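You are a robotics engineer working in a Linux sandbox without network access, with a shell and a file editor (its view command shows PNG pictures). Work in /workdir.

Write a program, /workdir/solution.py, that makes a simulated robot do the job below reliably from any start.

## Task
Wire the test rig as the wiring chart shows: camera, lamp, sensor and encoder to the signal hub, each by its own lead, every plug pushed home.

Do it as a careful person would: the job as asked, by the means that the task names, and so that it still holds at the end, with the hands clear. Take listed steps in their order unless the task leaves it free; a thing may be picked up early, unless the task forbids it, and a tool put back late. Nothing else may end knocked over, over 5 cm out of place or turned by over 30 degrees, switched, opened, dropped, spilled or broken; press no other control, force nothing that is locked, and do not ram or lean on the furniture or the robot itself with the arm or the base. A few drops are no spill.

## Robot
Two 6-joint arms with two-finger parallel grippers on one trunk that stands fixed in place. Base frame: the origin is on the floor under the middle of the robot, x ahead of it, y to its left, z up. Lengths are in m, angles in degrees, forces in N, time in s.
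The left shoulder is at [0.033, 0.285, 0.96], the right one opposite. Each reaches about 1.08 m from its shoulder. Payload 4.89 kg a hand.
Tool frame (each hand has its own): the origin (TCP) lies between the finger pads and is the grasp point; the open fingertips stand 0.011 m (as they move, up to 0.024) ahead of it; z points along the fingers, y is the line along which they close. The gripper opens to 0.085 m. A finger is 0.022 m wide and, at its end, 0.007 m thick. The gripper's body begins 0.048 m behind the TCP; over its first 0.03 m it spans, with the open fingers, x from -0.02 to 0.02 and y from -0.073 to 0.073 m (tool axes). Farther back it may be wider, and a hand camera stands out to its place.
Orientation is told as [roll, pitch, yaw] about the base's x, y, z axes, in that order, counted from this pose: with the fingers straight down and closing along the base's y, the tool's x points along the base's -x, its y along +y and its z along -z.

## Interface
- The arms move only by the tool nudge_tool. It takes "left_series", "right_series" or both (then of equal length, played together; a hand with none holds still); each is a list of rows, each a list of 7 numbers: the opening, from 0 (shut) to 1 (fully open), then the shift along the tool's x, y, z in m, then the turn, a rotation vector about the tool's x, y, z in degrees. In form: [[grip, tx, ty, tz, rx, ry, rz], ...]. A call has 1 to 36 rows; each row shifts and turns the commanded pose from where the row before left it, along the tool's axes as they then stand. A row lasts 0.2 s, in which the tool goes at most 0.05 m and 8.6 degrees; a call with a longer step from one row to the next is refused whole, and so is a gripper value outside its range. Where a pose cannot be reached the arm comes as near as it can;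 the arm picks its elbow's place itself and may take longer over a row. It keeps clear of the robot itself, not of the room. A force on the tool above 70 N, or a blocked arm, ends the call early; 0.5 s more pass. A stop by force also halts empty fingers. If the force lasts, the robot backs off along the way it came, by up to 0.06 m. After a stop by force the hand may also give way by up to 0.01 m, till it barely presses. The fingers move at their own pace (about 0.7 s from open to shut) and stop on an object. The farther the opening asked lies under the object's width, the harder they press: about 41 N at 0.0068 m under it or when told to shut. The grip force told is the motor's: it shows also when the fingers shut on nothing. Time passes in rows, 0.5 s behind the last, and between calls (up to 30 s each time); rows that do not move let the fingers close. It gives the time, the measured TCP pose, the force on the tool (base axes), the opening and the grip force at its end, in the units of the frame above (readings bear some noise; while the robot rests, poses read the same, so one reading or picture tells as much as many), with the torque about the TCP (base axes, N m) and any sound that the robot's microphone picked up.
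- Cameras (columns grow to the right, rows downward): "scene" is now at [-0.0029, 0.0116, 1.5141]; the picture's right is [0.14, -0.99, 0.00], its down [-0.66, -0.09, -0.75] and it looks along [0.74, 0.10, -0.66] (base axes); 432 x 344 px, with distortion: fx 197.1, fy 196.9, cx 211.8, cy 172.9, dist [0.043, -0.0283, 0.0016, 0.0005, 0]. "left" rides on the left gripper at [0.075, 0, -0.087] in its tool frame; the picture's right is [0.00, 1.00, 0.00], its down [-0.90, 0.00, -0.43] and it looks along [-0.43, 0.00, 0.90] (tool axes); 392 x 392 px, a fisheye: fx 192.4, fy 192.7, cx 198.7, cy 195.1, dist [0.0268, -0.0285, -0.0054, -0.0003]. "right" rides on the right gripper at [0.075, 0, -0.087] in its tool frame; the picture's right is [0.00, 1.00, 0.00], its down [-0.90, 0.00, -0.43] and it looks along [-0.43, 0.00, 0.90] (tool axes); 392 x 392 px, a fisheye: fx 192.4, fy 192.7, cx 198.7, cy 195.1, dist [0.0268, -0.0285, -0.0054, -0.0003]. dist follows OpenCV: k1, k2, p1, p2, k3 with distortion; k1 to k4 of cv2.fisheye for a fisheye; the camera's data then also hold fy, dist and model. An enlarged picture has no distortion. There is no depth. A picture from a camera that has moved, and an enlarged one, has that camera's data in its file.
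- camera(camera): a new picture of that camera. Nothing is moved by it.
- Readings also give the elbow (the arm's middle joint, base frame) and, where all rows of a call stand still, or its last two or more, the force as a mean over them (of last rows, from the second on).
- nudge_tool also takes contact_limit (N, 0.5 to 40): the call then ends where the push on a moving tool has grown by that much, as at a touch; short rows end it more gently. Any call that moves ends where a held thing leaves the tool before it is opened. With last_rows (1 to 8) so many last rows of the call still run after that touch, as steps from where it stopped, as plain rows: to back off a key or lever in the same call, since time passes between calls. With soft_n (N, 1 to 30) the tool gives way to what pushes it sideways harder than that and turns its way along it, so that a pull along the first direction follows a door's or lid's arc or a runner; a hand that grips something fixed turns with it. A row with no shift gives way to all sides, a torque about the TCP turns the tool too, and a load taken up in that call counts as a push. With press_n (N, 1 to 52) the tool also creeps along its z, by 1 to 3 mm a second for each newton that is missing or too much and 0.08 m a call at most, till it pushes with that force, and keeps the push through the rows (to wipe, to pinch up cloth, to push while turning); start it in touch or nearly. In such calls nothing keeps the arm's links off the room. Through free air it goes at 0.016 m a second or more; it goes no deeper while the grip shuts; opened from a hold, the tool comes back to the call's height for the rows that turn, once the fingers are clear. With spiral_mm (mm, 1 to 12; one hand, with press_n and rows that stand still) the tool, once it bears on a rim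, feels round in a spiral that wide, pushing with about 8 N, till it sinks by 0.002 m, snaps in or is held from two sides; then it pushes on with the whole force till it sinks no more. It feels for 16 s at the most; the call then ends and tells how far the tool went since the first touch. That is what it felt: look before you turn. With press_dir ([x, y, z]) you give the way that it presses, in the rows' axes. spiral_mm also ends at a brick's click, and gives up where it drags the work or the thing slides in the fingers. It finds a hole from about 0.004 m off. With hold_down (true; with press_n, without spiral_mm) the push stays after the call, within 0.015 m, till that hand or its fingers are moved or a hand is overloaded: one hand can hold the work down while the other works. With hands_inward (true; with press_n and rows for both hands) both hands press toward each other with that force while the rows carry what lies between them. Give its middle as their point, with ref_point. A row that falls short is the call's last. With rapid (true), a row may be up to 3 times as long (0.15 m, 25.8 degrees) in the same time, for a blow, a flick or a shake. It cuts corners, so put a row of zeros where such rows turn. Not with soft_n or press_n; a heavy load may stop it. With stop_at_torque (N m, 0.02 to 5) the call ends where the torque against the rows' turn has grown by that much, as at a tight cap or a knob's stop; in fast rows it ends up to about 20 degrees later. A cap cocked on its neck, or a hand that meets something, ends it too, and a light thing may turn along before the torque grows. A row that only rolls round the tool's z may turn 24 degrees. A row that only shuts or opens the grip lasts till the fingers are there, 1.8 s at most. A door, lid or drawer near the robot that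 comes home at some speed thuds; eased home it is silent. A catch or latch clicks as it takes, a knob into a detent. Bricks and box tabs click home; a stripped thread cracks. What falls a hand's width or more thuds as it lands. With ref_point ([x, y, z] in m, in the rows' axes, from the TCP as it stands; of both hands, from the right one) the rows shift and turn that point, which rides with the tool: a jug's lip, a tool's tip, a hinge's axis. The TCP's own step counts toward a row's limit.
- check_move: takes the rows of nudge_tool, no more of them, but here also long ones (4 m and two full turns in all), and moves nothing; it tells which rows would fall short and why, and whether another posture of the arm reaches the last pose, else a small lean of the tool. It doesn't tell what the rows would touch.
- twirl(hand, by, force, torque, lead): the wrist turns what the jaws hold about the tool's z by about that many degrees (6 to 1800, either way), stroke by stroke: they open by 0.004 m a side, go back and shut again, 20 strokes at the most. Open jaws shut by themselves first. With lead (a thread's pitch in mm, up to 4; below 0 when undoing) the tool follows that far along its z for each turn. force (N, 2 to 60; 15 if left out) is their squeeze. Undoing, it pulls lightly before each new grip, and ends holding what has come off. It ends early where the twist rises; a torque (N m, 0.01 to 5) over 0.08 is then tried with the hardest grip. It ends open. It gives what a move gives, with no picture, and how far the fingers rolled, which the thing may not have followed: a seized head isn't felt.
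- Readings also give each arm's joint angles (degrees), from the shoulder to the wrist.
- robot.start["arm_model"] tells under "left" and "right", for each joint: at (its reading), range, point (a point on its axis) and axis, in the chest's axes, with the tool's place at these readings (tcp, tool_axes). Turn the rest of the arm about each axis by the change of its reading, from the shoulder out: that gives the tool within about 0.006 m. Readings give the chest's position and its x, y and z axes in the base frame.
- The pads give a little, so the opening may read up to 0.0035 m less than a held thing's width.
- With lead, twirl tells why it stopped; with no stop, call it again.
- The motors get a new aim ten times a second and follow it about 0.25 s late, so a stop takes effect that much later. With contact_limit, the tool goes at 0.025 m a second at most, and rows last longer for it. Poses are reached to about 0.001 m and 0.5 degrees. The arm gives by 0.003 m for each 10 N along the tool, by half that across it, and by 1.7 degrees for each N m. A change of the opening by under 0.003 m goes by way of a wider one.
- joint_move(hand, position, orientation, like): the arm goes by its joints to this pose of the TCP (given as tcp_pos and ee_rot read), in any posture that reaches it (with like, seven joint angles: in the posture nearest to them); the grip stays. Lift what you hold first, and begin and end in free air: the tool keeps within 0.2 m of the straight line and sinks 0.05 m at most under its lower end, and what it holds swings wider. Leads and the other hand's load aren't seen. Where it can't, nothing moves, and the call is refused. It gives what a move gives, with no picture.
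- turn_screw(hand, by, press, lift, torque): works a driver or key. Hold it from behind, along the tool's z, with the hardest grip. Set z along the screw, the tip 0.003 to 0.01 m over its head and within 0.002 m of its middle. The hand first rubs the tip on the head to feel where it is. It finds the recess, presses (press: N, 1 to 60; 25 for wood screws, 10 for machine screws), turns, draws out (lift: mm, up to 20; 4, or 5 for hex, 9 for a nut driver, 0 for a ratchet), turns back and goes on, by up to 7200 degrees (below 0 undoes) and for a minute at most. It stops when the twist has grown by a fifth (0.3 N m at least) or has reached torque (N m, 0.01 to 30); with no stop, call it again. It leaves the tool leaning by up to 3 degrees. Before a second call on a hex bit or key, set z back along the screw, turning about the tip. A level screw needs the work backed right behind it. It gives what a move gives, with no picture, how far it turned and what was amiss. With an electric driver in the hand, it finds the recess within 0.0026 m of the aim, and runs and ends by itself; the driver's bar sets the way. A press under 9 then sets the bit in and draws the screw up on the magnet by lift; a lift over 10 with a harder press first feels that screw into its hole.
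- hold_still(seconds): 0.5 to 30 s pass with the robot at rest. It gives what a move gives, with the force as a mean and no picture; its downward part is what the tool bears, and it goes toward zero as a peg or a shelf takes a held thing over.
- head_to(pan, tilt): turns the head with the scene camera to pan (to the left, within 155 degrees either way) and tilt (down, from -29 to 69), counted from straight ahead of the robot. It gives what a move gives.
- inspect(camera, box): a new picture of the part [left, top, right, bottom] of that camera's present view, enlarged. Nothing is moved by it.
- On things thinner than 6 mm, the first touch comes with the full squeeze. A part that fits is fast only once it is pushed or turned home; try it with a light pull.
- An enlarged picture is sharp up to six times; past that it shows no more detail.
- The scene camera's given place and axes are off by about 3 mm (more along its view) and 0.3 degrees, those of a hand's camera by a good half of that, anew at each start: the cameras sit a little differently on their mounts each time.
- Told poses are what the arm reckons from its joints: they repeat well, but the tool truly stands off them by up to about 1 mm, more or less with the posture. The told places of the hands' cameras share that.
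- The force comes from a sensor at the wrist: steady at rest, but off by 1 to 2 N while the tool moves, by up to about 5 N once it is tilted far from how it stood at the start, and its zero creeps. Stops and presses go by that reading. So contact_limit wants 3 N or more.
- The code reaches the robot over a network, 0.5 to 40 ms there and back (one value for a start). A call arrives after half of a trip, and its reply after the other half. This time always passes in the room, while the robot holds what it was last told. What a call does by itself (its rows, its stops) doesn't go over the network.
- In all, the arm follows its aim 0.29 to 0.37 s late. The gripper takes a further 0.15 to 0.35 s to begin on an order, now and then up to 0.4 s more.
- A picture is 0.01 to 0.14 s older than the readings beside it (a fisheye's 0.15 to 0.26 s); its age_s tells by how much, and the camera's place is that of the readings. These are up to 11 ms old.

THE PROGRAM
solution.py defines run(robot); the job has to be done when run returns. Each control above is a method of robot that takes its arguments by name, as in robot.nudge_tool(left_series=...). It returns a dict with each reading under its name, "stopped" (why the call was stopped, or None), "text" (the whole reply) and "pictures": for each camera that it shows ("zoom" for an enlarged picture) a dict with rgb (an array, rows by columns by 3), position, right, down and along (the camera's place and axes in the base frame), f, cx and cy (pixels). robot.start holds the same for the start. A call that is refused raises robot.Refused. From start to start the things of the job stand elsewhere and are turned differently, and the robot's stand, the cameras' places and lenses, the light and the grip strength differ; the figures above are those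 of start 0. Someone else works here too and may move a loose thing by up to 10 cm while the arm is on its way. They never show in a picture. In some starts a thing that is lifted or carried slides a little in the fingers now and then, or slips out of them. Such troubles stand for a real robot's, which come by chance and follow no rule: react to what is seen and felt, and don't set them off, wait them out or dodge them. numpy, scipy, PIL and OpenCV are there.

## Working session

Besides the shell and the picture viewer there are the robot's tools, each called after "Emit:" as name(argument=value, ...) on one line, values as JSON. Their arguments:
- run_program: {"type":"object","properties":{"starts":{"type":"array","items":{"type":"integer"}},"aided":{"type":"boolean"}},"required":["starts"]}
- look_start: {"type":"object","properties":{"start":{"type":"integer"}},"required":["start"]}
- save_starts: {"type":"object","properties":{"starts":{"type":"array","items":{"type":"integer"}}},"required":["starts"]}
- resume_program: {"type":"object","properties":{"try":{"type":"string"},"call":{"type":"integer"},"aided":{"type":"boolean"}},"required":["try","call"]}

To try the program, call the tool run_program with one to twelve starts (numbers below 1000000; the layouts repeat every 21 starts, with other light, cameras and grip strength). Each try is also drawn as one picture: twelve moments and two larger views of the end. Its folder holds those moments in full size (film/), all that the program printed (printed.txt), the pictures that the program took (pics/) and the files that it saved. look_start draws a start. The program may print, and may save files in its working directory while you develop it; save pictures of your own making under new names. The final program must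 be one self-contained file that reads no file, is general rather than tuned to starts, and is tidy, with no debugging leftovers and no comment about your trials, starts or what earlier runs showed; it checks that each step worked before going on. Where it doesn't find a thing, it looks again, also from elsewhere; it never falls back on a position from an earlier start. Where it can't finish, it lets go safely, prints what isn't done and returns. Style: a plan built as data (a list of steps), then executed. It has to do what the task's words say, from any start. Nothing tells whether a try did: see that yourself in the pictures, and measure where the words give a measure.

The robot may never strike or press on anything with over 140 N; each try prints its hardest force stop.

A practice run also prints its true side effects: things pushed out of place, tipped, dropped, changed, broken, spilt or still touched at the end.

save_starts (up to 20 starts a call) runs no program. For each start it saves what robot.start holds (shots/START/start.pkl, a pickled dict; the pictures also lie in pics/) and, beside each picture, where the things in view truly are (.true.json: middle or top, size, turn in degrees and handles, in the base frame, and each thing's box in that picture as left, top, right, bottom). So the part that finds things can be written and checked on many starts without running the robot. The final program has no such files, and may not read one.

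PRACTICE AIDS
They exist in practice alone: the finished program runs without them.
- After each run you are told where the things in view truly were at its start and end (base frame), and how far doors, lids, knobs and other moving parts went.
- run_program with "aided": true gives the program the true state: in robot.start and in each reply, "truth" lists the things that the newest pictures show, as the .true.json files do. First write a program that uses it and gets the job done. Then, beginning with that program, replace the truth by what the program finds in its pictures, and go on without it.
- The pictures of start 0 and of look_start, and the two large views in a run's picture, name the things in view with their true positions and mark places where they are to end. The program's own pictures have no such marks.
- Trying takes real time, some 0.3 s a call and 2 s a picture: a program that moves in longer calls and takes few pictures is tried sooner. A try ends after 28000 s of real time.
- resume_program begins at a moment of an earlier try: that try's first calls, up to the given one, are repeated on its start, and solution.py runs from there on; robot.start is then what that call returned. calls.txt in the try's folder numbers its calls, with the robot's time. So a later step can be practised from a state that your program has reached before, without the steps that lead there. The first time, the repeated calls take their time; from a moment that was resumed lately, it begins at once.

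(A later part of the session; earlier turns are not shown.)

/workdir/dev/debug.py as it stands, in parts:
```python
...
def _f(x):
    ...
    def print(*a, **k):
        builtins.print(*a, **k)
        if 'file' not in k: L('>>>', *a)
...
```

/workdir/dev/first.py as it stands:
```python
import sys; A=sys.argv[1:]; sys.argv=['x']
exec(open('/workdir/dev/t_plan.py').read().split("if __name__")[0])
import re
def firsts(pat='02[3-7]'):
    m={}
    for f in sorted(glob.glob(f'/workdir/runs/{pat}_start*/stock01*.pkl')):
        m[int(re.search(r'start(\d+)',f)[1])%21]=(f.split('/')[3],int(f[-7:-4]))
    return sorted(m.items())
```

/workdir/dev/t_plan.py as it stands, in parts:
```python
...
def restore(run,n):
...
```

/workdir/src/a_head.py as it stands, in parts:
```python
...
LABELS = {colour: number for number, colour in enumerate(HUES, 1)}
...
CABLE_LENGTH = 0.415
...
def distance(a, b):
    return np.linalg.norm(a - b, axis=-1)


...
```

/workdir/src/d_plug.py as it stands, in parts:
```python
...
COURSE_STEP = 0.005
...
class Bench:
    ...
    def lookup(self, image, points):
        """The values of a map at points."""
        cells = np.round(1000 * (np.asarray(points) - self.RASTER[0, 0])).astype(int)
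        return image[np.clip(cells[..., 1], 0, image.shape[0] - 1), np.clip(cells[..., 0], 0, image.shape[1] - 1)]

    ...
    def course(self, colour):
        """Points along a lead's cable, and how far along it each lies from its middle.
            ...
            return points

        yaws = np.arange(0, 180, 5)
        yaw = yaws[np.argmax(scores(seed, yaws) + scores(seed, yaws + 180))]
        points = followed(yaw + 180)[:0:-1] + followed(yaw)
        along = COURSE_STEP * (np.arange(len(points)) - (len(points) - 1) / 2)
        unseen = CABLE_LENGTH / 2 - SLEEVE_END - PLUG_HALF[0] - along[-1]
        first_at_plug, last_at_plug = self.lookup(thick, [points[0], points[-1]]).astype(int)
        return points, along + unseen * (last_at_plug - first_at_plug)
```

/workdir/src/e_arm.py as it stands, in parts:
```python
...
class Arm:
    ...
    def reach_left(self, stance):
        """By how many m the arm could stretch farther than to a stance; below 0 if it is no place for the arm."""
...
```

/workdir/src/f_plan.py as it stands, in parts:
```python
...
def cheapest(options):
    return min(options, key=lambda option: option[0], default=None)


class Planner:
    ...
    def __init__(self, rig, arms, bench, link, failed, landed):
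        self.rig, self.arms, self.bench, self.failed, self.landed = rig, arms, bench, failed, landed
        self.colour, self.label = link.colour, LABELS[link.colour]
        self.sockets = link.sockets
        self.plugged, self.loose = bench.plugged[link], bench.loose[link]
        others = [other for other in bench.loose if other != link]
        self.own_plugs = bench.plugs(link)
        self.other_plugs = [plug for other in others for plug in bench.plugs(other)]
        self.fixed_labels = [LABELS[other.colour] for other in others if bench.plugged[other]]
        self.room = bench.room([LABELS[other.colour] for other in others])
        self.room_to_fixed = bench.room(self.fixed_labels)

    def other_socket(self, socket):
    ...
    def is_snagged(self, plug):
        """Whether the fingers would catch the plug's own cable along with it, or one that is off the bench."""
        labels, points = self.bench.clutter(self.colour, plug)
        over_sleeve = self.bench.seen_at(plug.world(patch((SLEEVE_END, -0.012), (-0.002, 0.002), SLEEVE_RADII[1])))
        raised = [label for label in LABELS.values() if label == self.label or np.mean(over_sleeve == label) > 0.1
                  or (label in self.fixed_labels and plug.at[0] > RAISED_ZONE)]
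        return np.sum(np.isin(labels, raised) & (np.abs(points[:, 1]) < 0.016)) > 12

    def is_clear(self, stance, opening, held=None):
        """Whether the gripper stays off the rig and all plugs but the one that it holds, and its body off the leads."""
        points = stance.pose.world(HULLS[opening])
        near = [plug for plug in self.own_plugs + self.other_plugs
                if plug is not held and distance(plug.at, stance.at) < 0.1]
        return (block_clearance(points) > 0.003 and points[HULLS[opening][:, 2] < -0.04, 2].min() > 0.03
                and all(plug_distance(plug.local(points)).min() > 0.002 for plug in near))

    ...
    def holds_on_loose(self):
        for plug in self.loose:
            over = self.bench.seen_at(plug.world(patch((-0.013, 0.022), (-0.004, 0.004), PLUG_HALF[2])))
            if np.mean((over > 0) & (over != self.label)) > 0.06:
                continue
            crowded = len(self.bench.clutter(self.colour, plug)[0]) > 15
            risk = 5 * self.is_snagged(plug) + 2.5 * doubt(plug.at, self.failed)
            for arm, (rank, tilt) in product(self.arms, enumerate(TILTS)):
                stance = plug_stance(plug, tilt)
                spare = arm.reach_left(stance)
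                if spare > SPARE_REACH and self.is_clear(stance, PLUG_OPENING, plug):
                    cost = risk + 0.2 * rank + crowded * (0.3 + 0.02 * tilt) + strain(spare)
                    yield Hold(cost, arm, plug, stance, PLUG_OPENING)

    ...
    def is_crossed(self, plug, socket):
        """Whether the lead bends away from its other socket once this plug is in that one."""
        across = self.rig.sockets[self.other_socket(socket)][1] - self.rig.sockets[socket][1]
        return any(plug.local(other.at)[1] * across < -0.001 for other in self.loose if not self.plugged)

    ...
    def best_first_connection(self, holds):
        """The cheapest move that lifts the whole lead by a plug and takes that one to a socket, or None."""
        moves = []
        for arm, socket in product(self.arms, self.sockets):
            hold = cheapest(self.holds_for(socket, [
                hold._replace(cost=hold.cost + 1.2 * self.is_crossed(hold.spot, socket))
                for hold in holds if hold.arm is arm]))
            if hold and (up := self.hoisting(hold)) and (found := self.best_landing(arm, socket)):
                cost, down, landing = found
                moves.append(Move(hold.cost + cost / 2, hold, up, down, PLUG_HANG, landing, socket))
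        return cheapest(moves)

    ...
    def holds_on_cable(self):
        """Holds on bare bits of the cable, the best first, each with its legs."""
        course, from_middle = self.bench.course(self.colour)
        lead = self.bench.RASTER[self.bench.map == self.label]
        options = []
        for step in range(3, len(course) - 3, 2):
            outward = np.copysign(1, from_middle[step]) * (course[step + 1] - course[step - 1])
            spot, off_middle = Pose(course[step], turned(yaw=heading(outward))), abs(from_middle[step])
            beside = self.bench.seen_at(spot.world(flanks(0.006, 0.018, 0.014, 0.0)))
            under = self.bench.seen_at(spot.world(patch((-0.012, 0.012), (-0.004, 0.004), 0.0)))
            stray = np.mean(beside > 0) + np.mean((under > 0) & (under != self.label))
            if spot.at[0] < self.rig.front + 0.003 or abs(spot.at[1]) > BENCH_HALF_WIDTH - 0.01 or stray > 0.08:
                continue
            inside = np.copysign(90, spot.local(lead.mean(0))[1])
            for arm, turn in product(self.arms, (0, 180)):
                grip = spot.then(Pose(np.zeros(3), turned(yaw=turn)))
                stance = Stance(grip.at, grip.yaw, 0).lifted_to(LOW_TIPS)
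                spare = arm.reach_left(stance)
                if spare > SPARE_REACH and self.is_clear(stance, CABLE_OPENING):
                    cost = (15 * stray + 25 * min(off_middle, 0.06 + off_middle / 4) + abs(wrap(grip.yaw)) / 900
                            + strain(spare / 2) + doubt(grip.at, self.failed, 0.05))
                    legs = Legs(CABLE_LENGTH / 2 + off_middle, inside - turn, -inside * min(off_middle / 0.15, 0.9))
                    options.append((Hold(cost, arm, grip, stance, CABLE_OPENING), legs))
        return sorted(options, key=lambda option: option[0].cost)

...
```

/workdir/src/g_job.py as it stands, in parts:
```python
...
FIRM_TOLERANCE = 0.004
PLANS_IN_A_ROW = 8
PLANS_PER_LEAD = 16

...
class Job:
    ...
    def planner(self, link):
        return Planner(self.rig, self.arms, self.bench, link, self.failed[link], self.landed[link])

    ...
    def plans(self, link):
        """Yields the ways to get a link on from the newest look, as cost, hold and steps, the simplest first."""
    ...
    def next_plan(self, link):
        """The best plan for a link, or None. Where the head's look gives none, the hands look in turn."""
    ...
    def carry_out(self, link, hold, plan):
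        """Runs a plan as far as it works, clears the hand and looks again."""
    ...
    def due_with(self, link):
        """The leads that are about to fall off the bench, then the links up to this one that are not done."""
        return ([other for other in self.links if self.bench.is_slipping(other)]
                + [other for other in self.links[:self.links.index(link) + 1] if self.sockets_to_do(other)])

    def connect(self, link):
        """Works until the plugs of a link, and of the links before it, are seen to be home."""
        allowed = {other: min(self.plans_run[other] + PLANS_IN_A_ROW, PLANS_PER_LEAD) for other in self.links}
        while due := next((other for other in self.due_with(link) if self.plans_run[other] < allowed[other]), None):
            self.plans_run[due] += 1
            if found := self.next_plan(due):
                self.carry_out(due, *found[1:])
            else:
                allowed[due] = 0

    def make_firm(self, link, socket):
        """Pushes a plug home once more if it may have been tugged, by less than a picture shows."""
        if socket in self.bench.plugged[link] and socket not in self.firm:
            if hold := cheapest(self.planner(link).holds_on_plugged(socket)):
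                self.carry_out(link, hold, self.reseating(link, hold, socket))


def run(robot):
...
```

View /tmp/m.png

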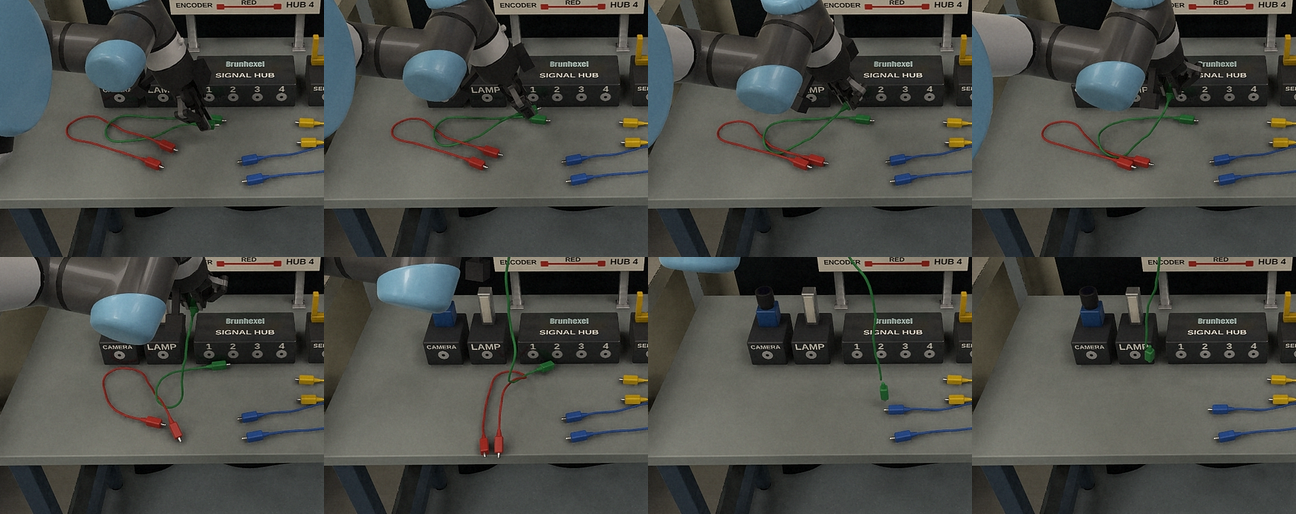

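```bash
cd /workdir; cat dev/t_plan.py | head -40; cat > dev/t_burden.py <<'EOF'
exec(open('/workdir/dev/first.py').read())
for lay,(run,n) in firsts():
    job=restore(run,n); b=job.bench
    out=[]
    for link in job.links:
        c=np.array(b.course(link.colour)[0])
        fine=np.concatenate([np.linspace(p,q,5,endpoint=False) for p,q in zip(c,c[1:])])
        shown=b.lookup(b.map,fine); lab=LABELS[link.colour]
        cov=(shown>0)&(shown!=lab)
        runs=[];i=0
        while i<len(cov):
            if cov[i]:
                j=i
                while j<len(cov) and cov[j]: j+=1
                runs.append(f"{i}+{j-i}");i=j
            else:i+=1
        if runs or len(fine)<380: out.append(f"{link.colour} n{len(fine)} from({c[0][0]*1000:.0f},{c[0][1]*1000:.0f}) {runs}")
    print(lay,' | '.join(out))
EOF
python3 dev/t_burden.py
```

```text
"""usage: t_plan.py RUN N colour : replans from a saved survey"""
import sys,glob,time,json,pickle,os; sys.path.insert(0,'/workdir/dev')
from cam import load; from mont import mont
os.chdir('/tmp')
exec(open('/workdir/solution.py').read())
class R:
    class Refused(Exception): pass
def restore(run,n):
    D='/workdir/runs/'+run
    r=R(); r.start=pickle.load(open(D+'/start.pkl','rb')); job=Job(r); _J['n']=n
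    d=pickle.load(open(f'{D}/stock{n:03d}.pkl','rb'))
    if 'pictures' not in d:
        ins=[int(l.split()[0]) for l in open(D+'/calls.txt') if 'inspect' in l]; k=ins.index(n)
        d['pictures']=[load(f) for f in sorted(glob.glob(D+'/pics/*_zoom.png'))[k-2:k+1]]
    _J['pics']=d['pictures']
    rig=job.rig=Rig.__new__(Rig); rig.frame=Pose(*d['frame']); rig.sockets=d['sockets']; rig.ports=[2,3,4,5]; rig.devices=[0,1,6,7]
    job.links=[Link('blue',0,2),Link('yellow',1,4),Link('green',6,3),Link('red',7,5)]
    for a in job.arms: a.frame=Pose(*d['arms'][a.name][0]); a.floor=d['arms'][a.name][1]
    rig.front = d.get('front', -0.237)
    for l in job.links: job.failed[l] = d.get('failed', {}).get(l.colour, []); job.landed[l] = d.get('landed', {}).get(l.colour, [])
    job.bench=Bench([View(p,rig.frame) for p in d['pictures']],rig,job.links)
    return job
if __name__=='__main__':
  A=sys.argv[1:]
  for run,n,c in zip(A[::3],A[1::3],A[2::3]):
    job=restore(run,int(n)); l=[l for l in job.links if l.colour==c][0]
    print(run,n,c,_f(job.bench.loose[l]),list(job.bench.plugged[l]))
    t=time.time()
    for cost,hold,plan in job.plans(l):
        print('  ',round(cost,2),_f(hold),[x[0].__name__ for x in plan][1],*[_f(x[-1]) for x in plan if x[0].__name__ in('plug_in','append')],round(time.time()-t,1))
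0 
1 
2 green n420 from(-48,157) ['220+7', '345+10'] | red n420 from(-131,186) ['127+5', '133+1', '320+2', '323+5', '329+2']
3 green n430 from(-56,102) ['242+6'] | red n175 from(-167,131) []
4 green n350 from(-94,37) ['330+20']
5 red n220 from(-146,222) []
6 
7 
8 
9 blue n420 from(-142,-33) ['144+50'] | green n425 from(-33,87) ['325+13'] | red n420 from(-100,173) ['116+1', '118+3', '122+2']
10 red n245 from(-154,185) []
11 blue n425 from(-112,-22) ['91+13'] | yellow n415 from(-84,-100) ['119+3']
12 red n415 from(-166,113) ['268+1', '271+3', '275+2', '295+1', '297+7']
13 yellow n420 from(-120,-108) ['62+4']
14 green n440 from(-96,159) ['69+7', '340+6', '425+7']
15 red n420 from(-176,166) ['216+2', '219+10', '230+2', '329+1', '331+5', '337+1']
16 blue n420 from(-59,-20) ['86+55']
17 yellow n245 from(-64,-143) [] | red n415 from(-156,126) ['162+10', '342+7', '350+3']
18 green n425 from(-50,114) ['338+31']
19 blue n415 from(-157,-229) ['383+3'] | yellow n285 from(-173,-192) ['0+35'] | green n425 from(-92,120) ['54+4'] | red n420 from(-177,10) ['301+8', '310+1']
```

```bash
cd /workdir; python3 - <<'EOF'
p='src/f_plan.py'; s=open(p).read()
s=s.replace('''        self.fixed_labels = [LABELS[other.colour] for other in others if bench.plugged[other]]
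''','''        self.fixed_labels = [LABELS[other.colour] for other in others if bench.plugged[other]]
        self.loose_labels = [LABELS[other.colour] for other in others if not bench.plugged[other]]
        self.course, self.from_middle = bench.course(self.colour)
''')
s=s.replace('''    def is_clear(self, stance, opening, held=None):
''','''    def is_doubled(self, plug):
        """Whether both ends of the cable run to this plug, so that the other plug lies on or under it."""
        return len(self.course) > 40 and distance(self.course[[0, -1]], plug.at).max() < 0.035

    def burden(self, plug):
        """The share of the cable that would run out under a loose lead, and raise that one, if this plug were lifted."""
        if len(self.course) < 2:
            return 0.0
        course = self.course[::-1] if np.argmin(distance(self.course[[0, -1]], plug.at)) else self.course
        shown = self.bench.lookup(self.bench.map, np.linspace(course[:-1], course[1:], 5))
        covered = np.isin(shown, self.loose_labels).any(0)
        return covered.any() * (1 - COURSE_STEP * np.argmax(covered) / CABLE_LENGTH)

    def is_clear(self, stance, opening, held=None):
''')
s=s.replace("risk = 5 * self.is_snagged(plug) + 2.5","risk = 5 * (self.is_snagged(plug) or self.is_doubled(plug)) + 2.5")
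s=s.replace("hold._replace(cost=hold.cost + 1.2 * self.is_crossed(hold.spot, socket))","hold._replace(cost=hold.cost + 1.2 * self.is_crossed(hold.spot, socket) + 2 * self.burden(hold.spot))")
s=s.replace('''        course, from_middle = self.bench.course(self.colour)
        lead =''','''        course, from_middle = self.course, self.from_middle
        lead =''')
open(p,'w').write(s)
p='src/d_plug.py'; s=open(p).read()
s=s.replace("        return points, along + unseen","        return np.array(points), along + unseen")
open(p,'w').write(s)
EOF
./build.sh; cat > dev/t_twin.py <<'EOF'
exec(open('/workdir/dev/first.py').read())
for pre in A:
  for f in sorted(glob.glob(f'/workdir/runs/{pre}*/stock*.pkl')):
    run,n=f.split('/')[3],int(f[-7:-4])
    log=open(f'/workdir/runs/{run}/log.txt').read()
    blk=log.split(f'#{n} stock')[1].split('\n')[1:5]
    import ast
    ok=False
    for l in blk:
        m=re.match(r'\s+(\w+) in (\{.*\}) loose (\[.*\])',l); p,lo=ast.literal_eval(m[2]),ast.literal_eval(m[3])
        if not p and (len(lo)==1 or len(lo)==2 and np.hypot(lo[0][0]-lo[1][0],lo[0][1]-lo[1][1])<40): ok=True
    if not ok: continue
    job=restore(run,n)
    for link in job.links:
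        pl=job.planner(link)
        if not pl.plugged and (len(pl.loose)==1 or len(pl.loose)==2 and distance(pl.loose[0].at,pl.loose[1].at)<0.04):
            print(run,n,link.colour,[(round(1000*p.at[0]),round(1000*p.at[1]),bool(pl.is_doubled(p)),np.round(1000*distance(pl.course[[0,-1]],p.at)).tolist() if len(pl.course) else None) for p in pl.loose],len(pl.course))
EOF
timeout 550 python3 dev/t_twin.py 023 024 026 027 028
```

```text
1676 solution.py
023_start15 66 red [(-150, 120, False, [28.0, 54.0]), (-173, 149, False, [40.0, 25.0])] 83
023_start15 124 red [(-150, 121, True, [30.0, 26.0]), (-178, 132, False, [18.0, 44.0])] 87
023_start15 145 red [(-150, 121, True, [27.0, 26.0]), (-178, 132, False, [20.0, 44.0])] 87
023_start15 163 red [(-150, 121, True, [28.0, 26.0]), (-178, 132, False, [20.0, 43.0])] 87
023_start15 175 red [(-150, 121, True, [30.0, 26.0]), (-178, 133, False, [18.0, 43.0])] 87
023_start15 188 red [(-181, 124, True, [28.0, 34.0]), (-149, 121, False, [38.0, 8.0])] 89
023_start19 48 yellow [(-96, -175, False, [78.0, 83.0]), (-61, -191, False, [91.0, 93.0])] 57
023_start19 66 yellow [(-96, -175, False, [78.0, 83.0]), (-61, -191, False, [91.0, 93.0])] 57
024_start2 180 red [(-135, 350, False, [158.0, 33.0]), (-115, 380, False, [173.0, 20.0])] 32
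024_start2 201 red [(-134, 351, False, [159.0, 33.0]), (-115, 380, False, [173.0, 20.0])] 32
024_start2 219 red [(-135, 350, False, [158.0, 35.0]), (-114, 380, False, [174.0, 20.0])] 32
024_start4 67 red [(-145, 129, False, [25.0, 47.0]), (-180, 124, False, [43.0, 26.0])] 86
024_start4 88 red [(-145, 129, False, [25.0, 47.0]), (-180, 124, False, [42.0, 26.0])] 86
024_start4 106 red [(-145, 129, False, [20.0, 36.0]), (-180, 124, False, [41.0, 13.0])] 90
024_start4 127 red [(-158, 124, False, [26.0, 35.0])] 86
026_start158 127 red [(-154, 125, False, [27.0, 41.0]), (-139, 134, True, [24.0, 28.0])] 85
026_start158 145 red [(-154, 125, False, [28.0, 40.0]), (-139, 134, True, [26.0, 27.0])] 85
026_start205 105 red [(-160, 123, True, [30.0, 22.0]), (-195, 108, False, [17.0, 56.0])] 89
026_start205 126 red [(-157, 106, True, [28.0, 26.0]), (-187, 98, False, [17.0, 49.0])] 88
026_start205 144 red [(-157, 107, True, [29.0, 26.0]), (-187, 99, False, [16.0, 49.0])] 88
026_start231 152 green [(-122, -70, False, [32.0, 47.0])] 85
026_start231 163 green [(-122, -70, False, [48.0, 37.0])] 84
026_start231 174 green [(-122, -70, False, [47.0, 37.0])] 84
026_start231 185 green [(-122, -70, False, [47.0, 37.0])] 84
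026_start256 67 red [(-146, 128, False, [29.0, 47.0]), (-181, 123, False, [45.0, 28.0])] 85
026_start256 88 red [(-146, 128, False, [24.0, 48.0]), (-181, 123, False, [43.0, 28.0])] 86
026_start256 106 red [(-146, 128, False, [20.0, 37.0]), (-181, 123, False, [41.0, 14.0])] 90
026_start256 124 red [(-145, 128, False, [29.0, 44.0])] 86
026_start256 142 red [(-127, 149, False, [30.0, 44.0]), (-117, 171, True, [13.0, 21.0])] 84
026_start256 163 red [(-127, 149, False, [27.0, 42.0]), (-117, 171, True, [12.0, 19.0])] 85
026_start256 181 red [(-127, 149, False, [32.0, 42.0]), (-117, 170, True, [16.0, 19.0])] 84
027_start345 135 red [(-158, 174, False, [48.0, 70.0])] 80
027_start345 156 red [(-158, 174, False, [45.0, 67.0])] 81
027_start345 174 red [(-158, 174, False, [47.0, 66.0])] 81
027_start393 147 red [(-176, 134, False, [43.0, 31.0]), (-149, 121, False, [28.0, 41.0])] 84
027_start393 165 red [(-175, 135, False, [27.0, 44.0]), (-149, 120, False, [39.0, 31.0])] 84
027_start444 127 red [(-149, -32, False, [41.0, 27.0]), (-116, -18, False, [10.0, 42.0])] 89
027_start444 145 red [(-149, -32, False, [44.0, 16.0]), (-115, -20, True, [16.0, 35.0])] 90
027_start485 106 red [(-174, 148, False, [53.0, 16.0]), (-144, 162, True, [22.0, 25.0])] 88
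027_start485 124 red [(-166, 97, False, [478.0, 92.0]), (-184, 85, False, [474.0, 86.0])] 85
027_start485 138 red [(-166, 97, False, [479.0, 97.0]), (-184, 85, False, [476.0, 90.0])] 84
027_start485 152 red [(-175, 105, False, [91.0, 91.0]), (-193, 93, False, [87.0, 86.0])] 61
027_start485 166 red [(-175, 105, False, [91.0, 91.0]), (-193, 93, False, [87.0, 85.0])] 61
027_start485 187 red [(-177, 105, False, [59.0, 61.0]), (-194, 94, False, [56.0, 58.0])] 74
027_start485 205 red [(-176, 106, False, [90.0, 89.0]), (-194, 94, False, [85.0, 85.0])] 62
027_start517 163 red [(-181, 2, False, [65.0, 26.0]), (-161, 34, True, [29.0, 25.0])] 85
027_start517 181 red [(-148, -286, False, [65.0, 72.0]), (-128, -287, False, [65.0, 70.0])] 69
027_start517 195 red [(-149, -286, False, [64.0, 68.0]), (-128, -288, False, [65.0, 66.0])] 70
027_start517 213 red [(-125, -355, False, [129.0, 130.0])] 44
027_start517 224 red [(-125, -356, False, [129.0, 134.0]), (-108, -343, False, [122.0, 127.0])] 43
028_start527 47 red [(-49, 269, False, [86.0, 84.0]), (-40, 285, False, [86.0, 84.0])] 62
028_start527 68 red [(-41, 281, False, [84.0, 86.0])] 62
028_start534 47 green [(-194, -336, False, [35.0, 34.0])] 85
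028_start534 68 green [(-194, -336, False, [28.0, 214.0]), (-222, -333, False, [44.0, 198.0])] 53
028_start534 86 green [(-194, -336, False, [26.0, 214.0]), (-222, -333, False, [44.0, 199.0])] 53
028_start534 107 green [(-195, -336, False, [23.0, 216.0]), (-222, -333, False, [40.0, 202.0])] 53
028_start534 125 green [(-195, -336, False, [24.0, 215.0]), (-222, -333, False, [42.0, 201.0])] 53
028_start544 66 red [(-199, 340, False, [44.0, 45.0])] 83
028_start544 230 red [(-90, -56, False, [221.0, 44.0])] 39
028_start544 260 red [(-7, -258, False, [42.0, 36.0])] 88
```

```bash
cd /workdir; cat > dev/t_b2.py <<'EOF'
exec(open('/workdir/dev/first.py').read())
for lay,(run,n) in firsts():
    job=restore(run,n); link=job.links[0]; pl=job.planner(link)
    bs=[(round(1000*p.at[0]),round(1000*p.at[1]),round(float(pl.burden(p)),2)) for p in pl.loose]
    c,h,plan=cheapest(list(__import__('itertools').islice(job.plans(link),1)))
    old=re.search(r'grip_plug blue Hold\(c=\S+ (\w+) P\(\[(\S+), (\S+),',open(f'/workdir/runs/{run}/log.txt').read())
    print(lay,run,bs,'->',round(c,2),h.arm.name,np.round(1000*h.spot.at[:2]),plan[-1][-1],'was',old.groups() if old else None)
EOF
python3 dev/t_b2.py
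```

```text
0 026_start231 [(-144, 17, 0.0), (-97, 9, 0.0)] -> 0.04 left [-144.   17.] 0 was ('left', '-144.1', '17.0')
1 027_start463 [(-98, -27, 0.0), (-145, -18, 0.0)] -> 0.05 left [-145.  -18.] 0 was ('left', '-145.3', '-18.1')
2 027_start485 [(-106, -25, 0.0), (-151, -11, 0.0)] -> 0.03 left [-151.  -11.] 0 was ('left', '-151.4', '-10.6')
3 027_start444 [(-102, -21, 0.0), (-144, -45, 0.0)] -> 0.07 left [-144.  -45.] 0 was ('left', '-102.3', '-21.0')
4 026_start256 [(-188, -68, 0.0), (-143, -83, 0.0)] -> 0.02 left [-143.  -83.] 2 was ('left', '-142.8', '-82.7')
5 026_start47 [(-111, 10, 0.0), (-158, 12, 0.0)] -> 0.02 left [-158.   12.] 0 was ('left', '-158.4', '12.2')
6 026_start69 [(-45, 35, 0.0), (-90, 24, 0.0)] -> 0.06 left [-90.  24.] 0 was ('left', '-90.3', '23.8')
7 026_start91 [(-100, 14, 0.0), (-147, 25, 0.0)] -> 0.03 left [-147.   25.] 0 was ('left', '-146.8', '25.5')
8 026_start113 [(-164, -13, 0.0), (-120, -32, 0.0)] -> 0.09 left [-164.  -13.] 0 was ('left', '-163.8', '-13.2')
9 027_start345 [(-152, -9, 0.66), (-199, -18, 0.46)] -> 0.97 left [-199.  -18.] 0 was ('left', '-198.7', '-18.0')
10 027_start367 [(-142, -187, 0.0), (-188, -171, 0.0)] -> 0.08 left [-188. -171.] 0 was ('right', '-142.2', '-187.0')
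11 026_start158 [(-124, 0, 0.78), (-170, -13, 0.23)] -> 0.48 left [-170.  -13.] 0 was ('left', '-170.1', '-12.8')
12 027_start327 [(-173, -84, 0.0), (-126, -76, 0.0)] -> 0.02 left [-126.  -76.] 2 was ('left', '-125.8', '-76.0')
13 027_start517 [(-83, 31, 0.0), (-39, 12, 0.0)] -> 0.37 left [-83.  31.] 0 was ('left', '-82.8', '31.1')
14 024_start14 [(-139, -76, 0.0), (-186, -84, 0.0)] -> 0.82 left [-139.  -76.] 2 was ('left', '-138.7', '-76.2')
15 027_start393 [(-116, -20, 0.0), (-158, 4, 0.0)] -> 0.03 left [-158.    4.] 0 was ('left', '-157.6', '3.6')
16 026_start205 [(-97, 26, 0.34), (-54, 6, 0.8)] -> 0.72 left [-97.  26.] 0 was ('left', '-97.2', '26.1')
17 027_start437 [(-156, -15, 0.0), (-109, -7, 0.0)] -> 0.05 left [-109.   -7.] 2 was ('left', '-108.9', '-7.3')
18 026_start228 [(-190, -54, 0.0), (-145, -72, 0.0)] -> 0.05 left [-190.  -54.] 0 was ('left', '-189.7', '-54.0')
19 027_start418 [(-122, -192, 0.94), (-169, -203, 0.08)] -> 2.75 right [-122. -192.] 2 was ('right', '-121.6', '-191.6')
```

```bash
cd /workdir; python3 - <<'EOF'
p='src/f_plan.py'; s=open(p).read()
a=s.index("    def is_doubled"); b=s.index("    def burden")
s=s[:a]+s[b:]
s=s.replace("risk = 5 * (self.is_snagged(plug) or self.is_doubled(plug)) + 2.5","risk = 5 * self.is_snagged(plug) + 2.5")
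open(p,'w').write(s)
EOF
./build.sh; cat > /tmp/t.py <<'EOF'
exec(open('/workdir/dev/first.py').read())
job=restore('027_start418',12); link=job.links[0]; pl=job.planner(link)
for h in pl.holds_on_loose(): print(_f(h), pl.is_snagged(h.spot), round(h.arm.reach_left(h.stance),3))
for p in pl.loose:
    m=pl.best_first_connection([h for h in pl.holds_on_loose() if h.spot is p])
    print(m and (m.cost,_f(m.hold),m.socket,_f(m.landing)))
EOF
python3 /tmp/t.py; dev/steps.sh 023_start10; dev/steps.sh 027_start485; dev/steps.sh 026_start231;  dev/steps.sh 027_start517
```

```text
1672 solution.py
Hold(c=0.00 right P([-121.6, -191.6, 7.5],[0.0, 0.0, 108.0]) t=20) False 0.199
Hold(c=0.20 right P([-121.6, -191.6, 7.5],[0.0, 0.0, 108.0]) t=10) False 0.206
Hold(c=0.40 right P([-121.6, -191.6, 7.5],[0.0, 0.0, 108.0]) t=0) False 0.211
Hold(c=0.60 right P([-121.6, -191.6, 7.5],[0.0, 0.0, 108.0]) t=30) False 0.189
Hold(c=5.70 right P([-168.8, -202.6, 7.5],[0.0, 0.0, 108.0]) t=20) True 0.248
Hold(c=5.70 right P([-168.8, -202.6, 7.5],[0.0, 0.0, 108.0]) t=10) True 0.255
Hold(c=5.70 right P([-168.8, -202.6, 7.5],[0.0, 0.0, 108.0]) t=0) True 0.26
Hold(c=6.50 right P([-168.8, -202.6, 7.5],[0.0, 0.0, 108.0]) t=30) True 0.238
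(np.float64(2.752599473171472), 'Hold(c=1.88 right P([-121.6, -191.6, 7.5],[0.0, 0.0, 108.0]) t=20)', 2, 'P([-152.7, 300.5, 7.5],[0.0, 0.0, 40.2])')
(np.float64(7.941756099677496), 'Hold(c=7.07 right P([-168.8, -202.6, 7.5],[0.0, 0.0, 108.0]) t=20)', 2, 'P([-152.7, 300.5, 7.5],[0.0, 0.0, 40.2])')
023_start10
#28 blue plug r (-142,-187|68) c0.00 land(-124,265) plug>2
#48 blue plug l (-158,262|36) c0.00 plug>0
#66 yellow plug r (-90,-156|76) c0.30 land(-110,-21) plug>1
#86 yellow plug l (-120,-30|-44) c0.00 plug>4
#104 green plug l (-92,51|-124) c0.11 land(-116,-55) plug>6
#125 green plug l (-122,-63|12) c0.00 plug>3
#143 red cable l (-207,282|115) c2.87 land(-85,-90)
#163 red cable r (-35,-369|-74) c0.44 !red cable is not where it was seen
#173 red cable r (-41,-347|-72) c1.07 !red cable is not where it was seen
#183 red cable r (-53,-392|-24) c1.34 !red cable is not where it was seen
#193 red cable r (-50,-312|-82) c1.95 !red cable is not where it was seen
#203 red cable r (-34,-368|-74) c2.44 !red cable is not where it was seen
#213 red cable r (-80,-380|-22) c2.01 !red cable is not in the fingers
#228 red cable r (-52,-288|-92) c2.59 !red cable is not where it was seen
#238 red cable r (-43,-340|-74) c3.19 !red cable is not where it was seen
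#248 red cable r (-99,-372|-22) c2.51 !fingers came down on something
#260 red cable r (-135,-372|19) c4.13 land(-133,60)
#280 red plug r (-122,-242|92) c0.00 land(-127,-95) plug>7
#300 red plug l (-193,-88|12) c0.70 plug>5 !all leads are connected as the chart shows
027_start485
#28 blue plug l (-151,-10|76) c0.00 land(-135,45) plug>0
#49 blue plug l (-152,61|-52) c0.00 plug>2
#67 yellow plug l (-93,-129|100) c0.40 t0 land(-110,-21) plug>1
#88 yellow plug l (-114,-4|-36) c0.00 plug>4
#106 green cable l (-139,318|-2) c0.38 land(-133,-120)
#124 blue plug l (-16,258|0) c0.00 seat>0 !plug does not go home
#138 yellow plug l (-16,169|0) c0.00 seat>1 !plug does not go home
#152 yellow plug l (-15,169|0) c2.00 seat>1 !plug does not go home
#166 green plug r (-189,-209|140) c0.11 land(-134,-202) plug>3
#187 green plug r (-147,-187|-52) c0.00 plug>6
#205 red cable l (-118,-104|18) c0.18 !left arm fell short
#226 red plug r (-143,-102|-116) c0.00 land(-111,-81) plug>7
#247 red plug l (-136,-65|60) c0.00 plug>5
#265 blue plug l (-15,75|0) c0.00 seat>2
#279 blue plug l (-15,258|0) c2.00 seat>0 !plug does not go home
#293 yellow plug l (-15,-24|0) c0.00 seat>4 !plug does not go home
#307 yellow plug l (-15,169|0) c4.00 seat>1 !plug does not go home
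#321 green plug l (-15,25|0) c0.00 seat>3
#335 green plug r (-14,-170|0) c0.00 seat>6
#349 blue plug l (-15,258|0) c4.00 seat>0 !plug does not go home
#363 yellow plug l (-15,-24|0) c2.00 seat>4 !plug does not go home
#377 yellow plug l (-15,169|0) c6.00 seat>1 !plug does not go home !all leads are connected as the chart shows
026_start231
#28 blue plug l (-144,17|76) c0.00 land(-135,45) plug>0
#49 blue plug l (-147,60|-52) c0.00 plug>2
#67 yellow plug r (-83,-142|84) c0.33 land(-110,-21) plug>1
#88 yellow plug l (-16,170|0) c0.00 seat>1
#102 yellow plug l (-16,170|0) c0.00 seat>1
#116 yellow plug l (-118,-33|-44) c0.00 plug>4
#134 green cable l (-50,293|1) c0.13 land(-133,-75)
#152 green plug l (-121,-69|92) c0.70 !fingers came down on something
#163 green plug l (-122,-70|92) c2.70 t0 !fingers came down on something
#174 green plug l (-121,-70|92) c4.70 !fingers came down on something
#185 green cable r (-134,-295|138) c0.36 land(-121,-240)
#203 green plug l (-84,-210|-76) c0.00 land(-111,-153) plug>3
#224 green plug r (-122,-120|-36) c0.00 plug>6
#242 red cable l (-178,353|7) c0.01 land(-133,-300)
#260 red plug r (-104,-292|-84) c0.00 land(-114,-215) plug>5
#281 red plug r (-126,-222|-36) c0.00 plug>7 !all leads are connected as the chart shows
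027_start517
#28 blue plug l (-82,31|68) c0.00 land(-100,-7) plug>0
#49 blue plug l (-90,9|-44) c0.00 plug>2
#67 yellow plug l (-124,-82|84) c0.20 t10 land(-108,-34) plug>1
#88 yellow plug l (-149,-26|-20) c0.00 plug>4
#106 green cable l (-6,331|-88) c1.29 land(-157,-300)
#124 green plug l (-108,-211|-76) c0.00 land(-110,-166) plug>3
#145 green plug r (-107,-146|-44) c0.00 plug>6
#163 red cable l (-225,222|24) c0.15 land(-133,-300)
#181 blue plug l (-15,259|0) c0.00 seat>0
#195 red cable r (-128,-75|0) c0.06 land(-121,-360)
#213 red plug r (-124,-355|-92) c0.70 !fingers came down on something
#224 red cable l (-190,-150|30) c0.10 land(-157,-195)
#244 red plug r (-129,-205|92) c0.00 land(-123,-56) plug>7
#265 red plug l (-151,-51|44) c0.00 plug>5 HOOKED
#288 blue plug l (-14,75|0) c0.00 seat>2
#302 blue plug l (-14,259|0) c0.00 seat>0
#316 yellow plug l (-14,-25|0) c0.00 seat>4
#330 yellow plug l (-14,169|0) c0.00 seat>1
#344 green plug l (-14,24|0) c0.00 seat>3
#358 green plug r (-15,-169|0) c0.00 seat>6 !all leads are connected as the chart shows
```

```bash
cd /workdir; cp /tmp/src_v7/f_plan.py /tmp/src_v7/d_plug.py src/; python3 - <<'EOF'
p='src/g_job.py'; s=open(p).read()
a=s.index("    def connect(self, link):"); b=s.index("    def make_firm")
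s=s[:a]+'''    def connect(self, link):
        """Works until the plugs of a link, and of the links before it, are seen to be home.

        Leads that are undone at the same time take turns, since one may be caught in another.
        """
        tries = Counter()
        while due := [other for other in self.due_with(link)
                      if tries[other] < PLANS_IN_A_ROW and self.plans_run[other] < PLANS_PER_LEAD]:
            chosen = min(due, key=lambda other: tries[other] // PLANS_PER_TURN)
            self.plans_run[chosen] += 1
            tries[chosen] += 1
            if found := self.next_plan(chosen):
                self.carry_out(chosen, *found[1:])
            else:
                tries[chosen] = PLANS_IN_A_ROW

'''+s[b:]
s=s.replace("PLANS_IN_A_ROW = 8\nPLANS_PER_LEAD = 16","PLANS_PER_TURN = 3\nPLANS_IN_A_ROW = 9\nPLANS_PER_LEAD = 21")
open(p,'w').write(s)
EOF
./build.sh; diff -r /tmp/src_v7 src | head -60; cp -r src /tmp/src_v9; python3 -c "
print([21*30+l for l in (19,2,3,9,14,11,13,16,12,17,15,6)])"
```

```text
1668 solution.py
diff -r /tmp/src_v7/g_job.py src/g_job.py
11,12c11,13
< PLANS_IN_A_ROW = 8
< PLANS_PER_LEAD = 16
---
> PLANS_PER_TURN = 3
> PLANS_IN_A_ROW = 9
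> PLANS_PER_LEAD = 21
216a218
>         """Whether a push has ended where the plug's body meets the face, and not where its pin does."""
218c220
<         return short < (0.007 if "snap" in reply["text"] else 0.0015)
---
>         return short < (0.007 if "snap" in reply["text"] else 0.004)
378,383c380,391
<         """Works until the plugs of a link, and of the links before it, are seen to be home."""
<         allowed = {other: min(self.plans_run[other] + PLANS_IN_A_ROW, PLANS_PER_LEAD) for other in self.links}
<         while due := next((other for other in self.due_with(link) if self.plans_run[other] < allowed[other]), None):
<             self.plans_run[due] += 1
<             if found := self.next_plan(due):
<                 self.carry_out(due, *found[1:])
---
>         """Works until the plugs of a link, and of the links before it, are seen to be home.
> 
>         Leads that are undone at the same time take turns, since one may be caught in another.
>         """
>         tries = Counter()
>         while due := [other for other in self.due_with(link)
>                       if tries[other] < PLANS_IN_A_ROW and self.plans_run[other] < PLANS_PER_LEAD]:
>             chosen = min(due, key=lambda other: tries[other] // PLANS_PER_TURN)
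>             self.plans_run[chosen] += 1
>             tries[chosen] += 1
>             if found := self.next_plan(chosen):
>                 self.carry_out(chosen, *found[1:])
385c393
<                 allowed[due] = 0
---
>                 tries[chosen] = PLANS_IN_A_ROW
[649, 632, 633, 639, 644, 641, 643, 646, 642, 647, 645, 636]
```

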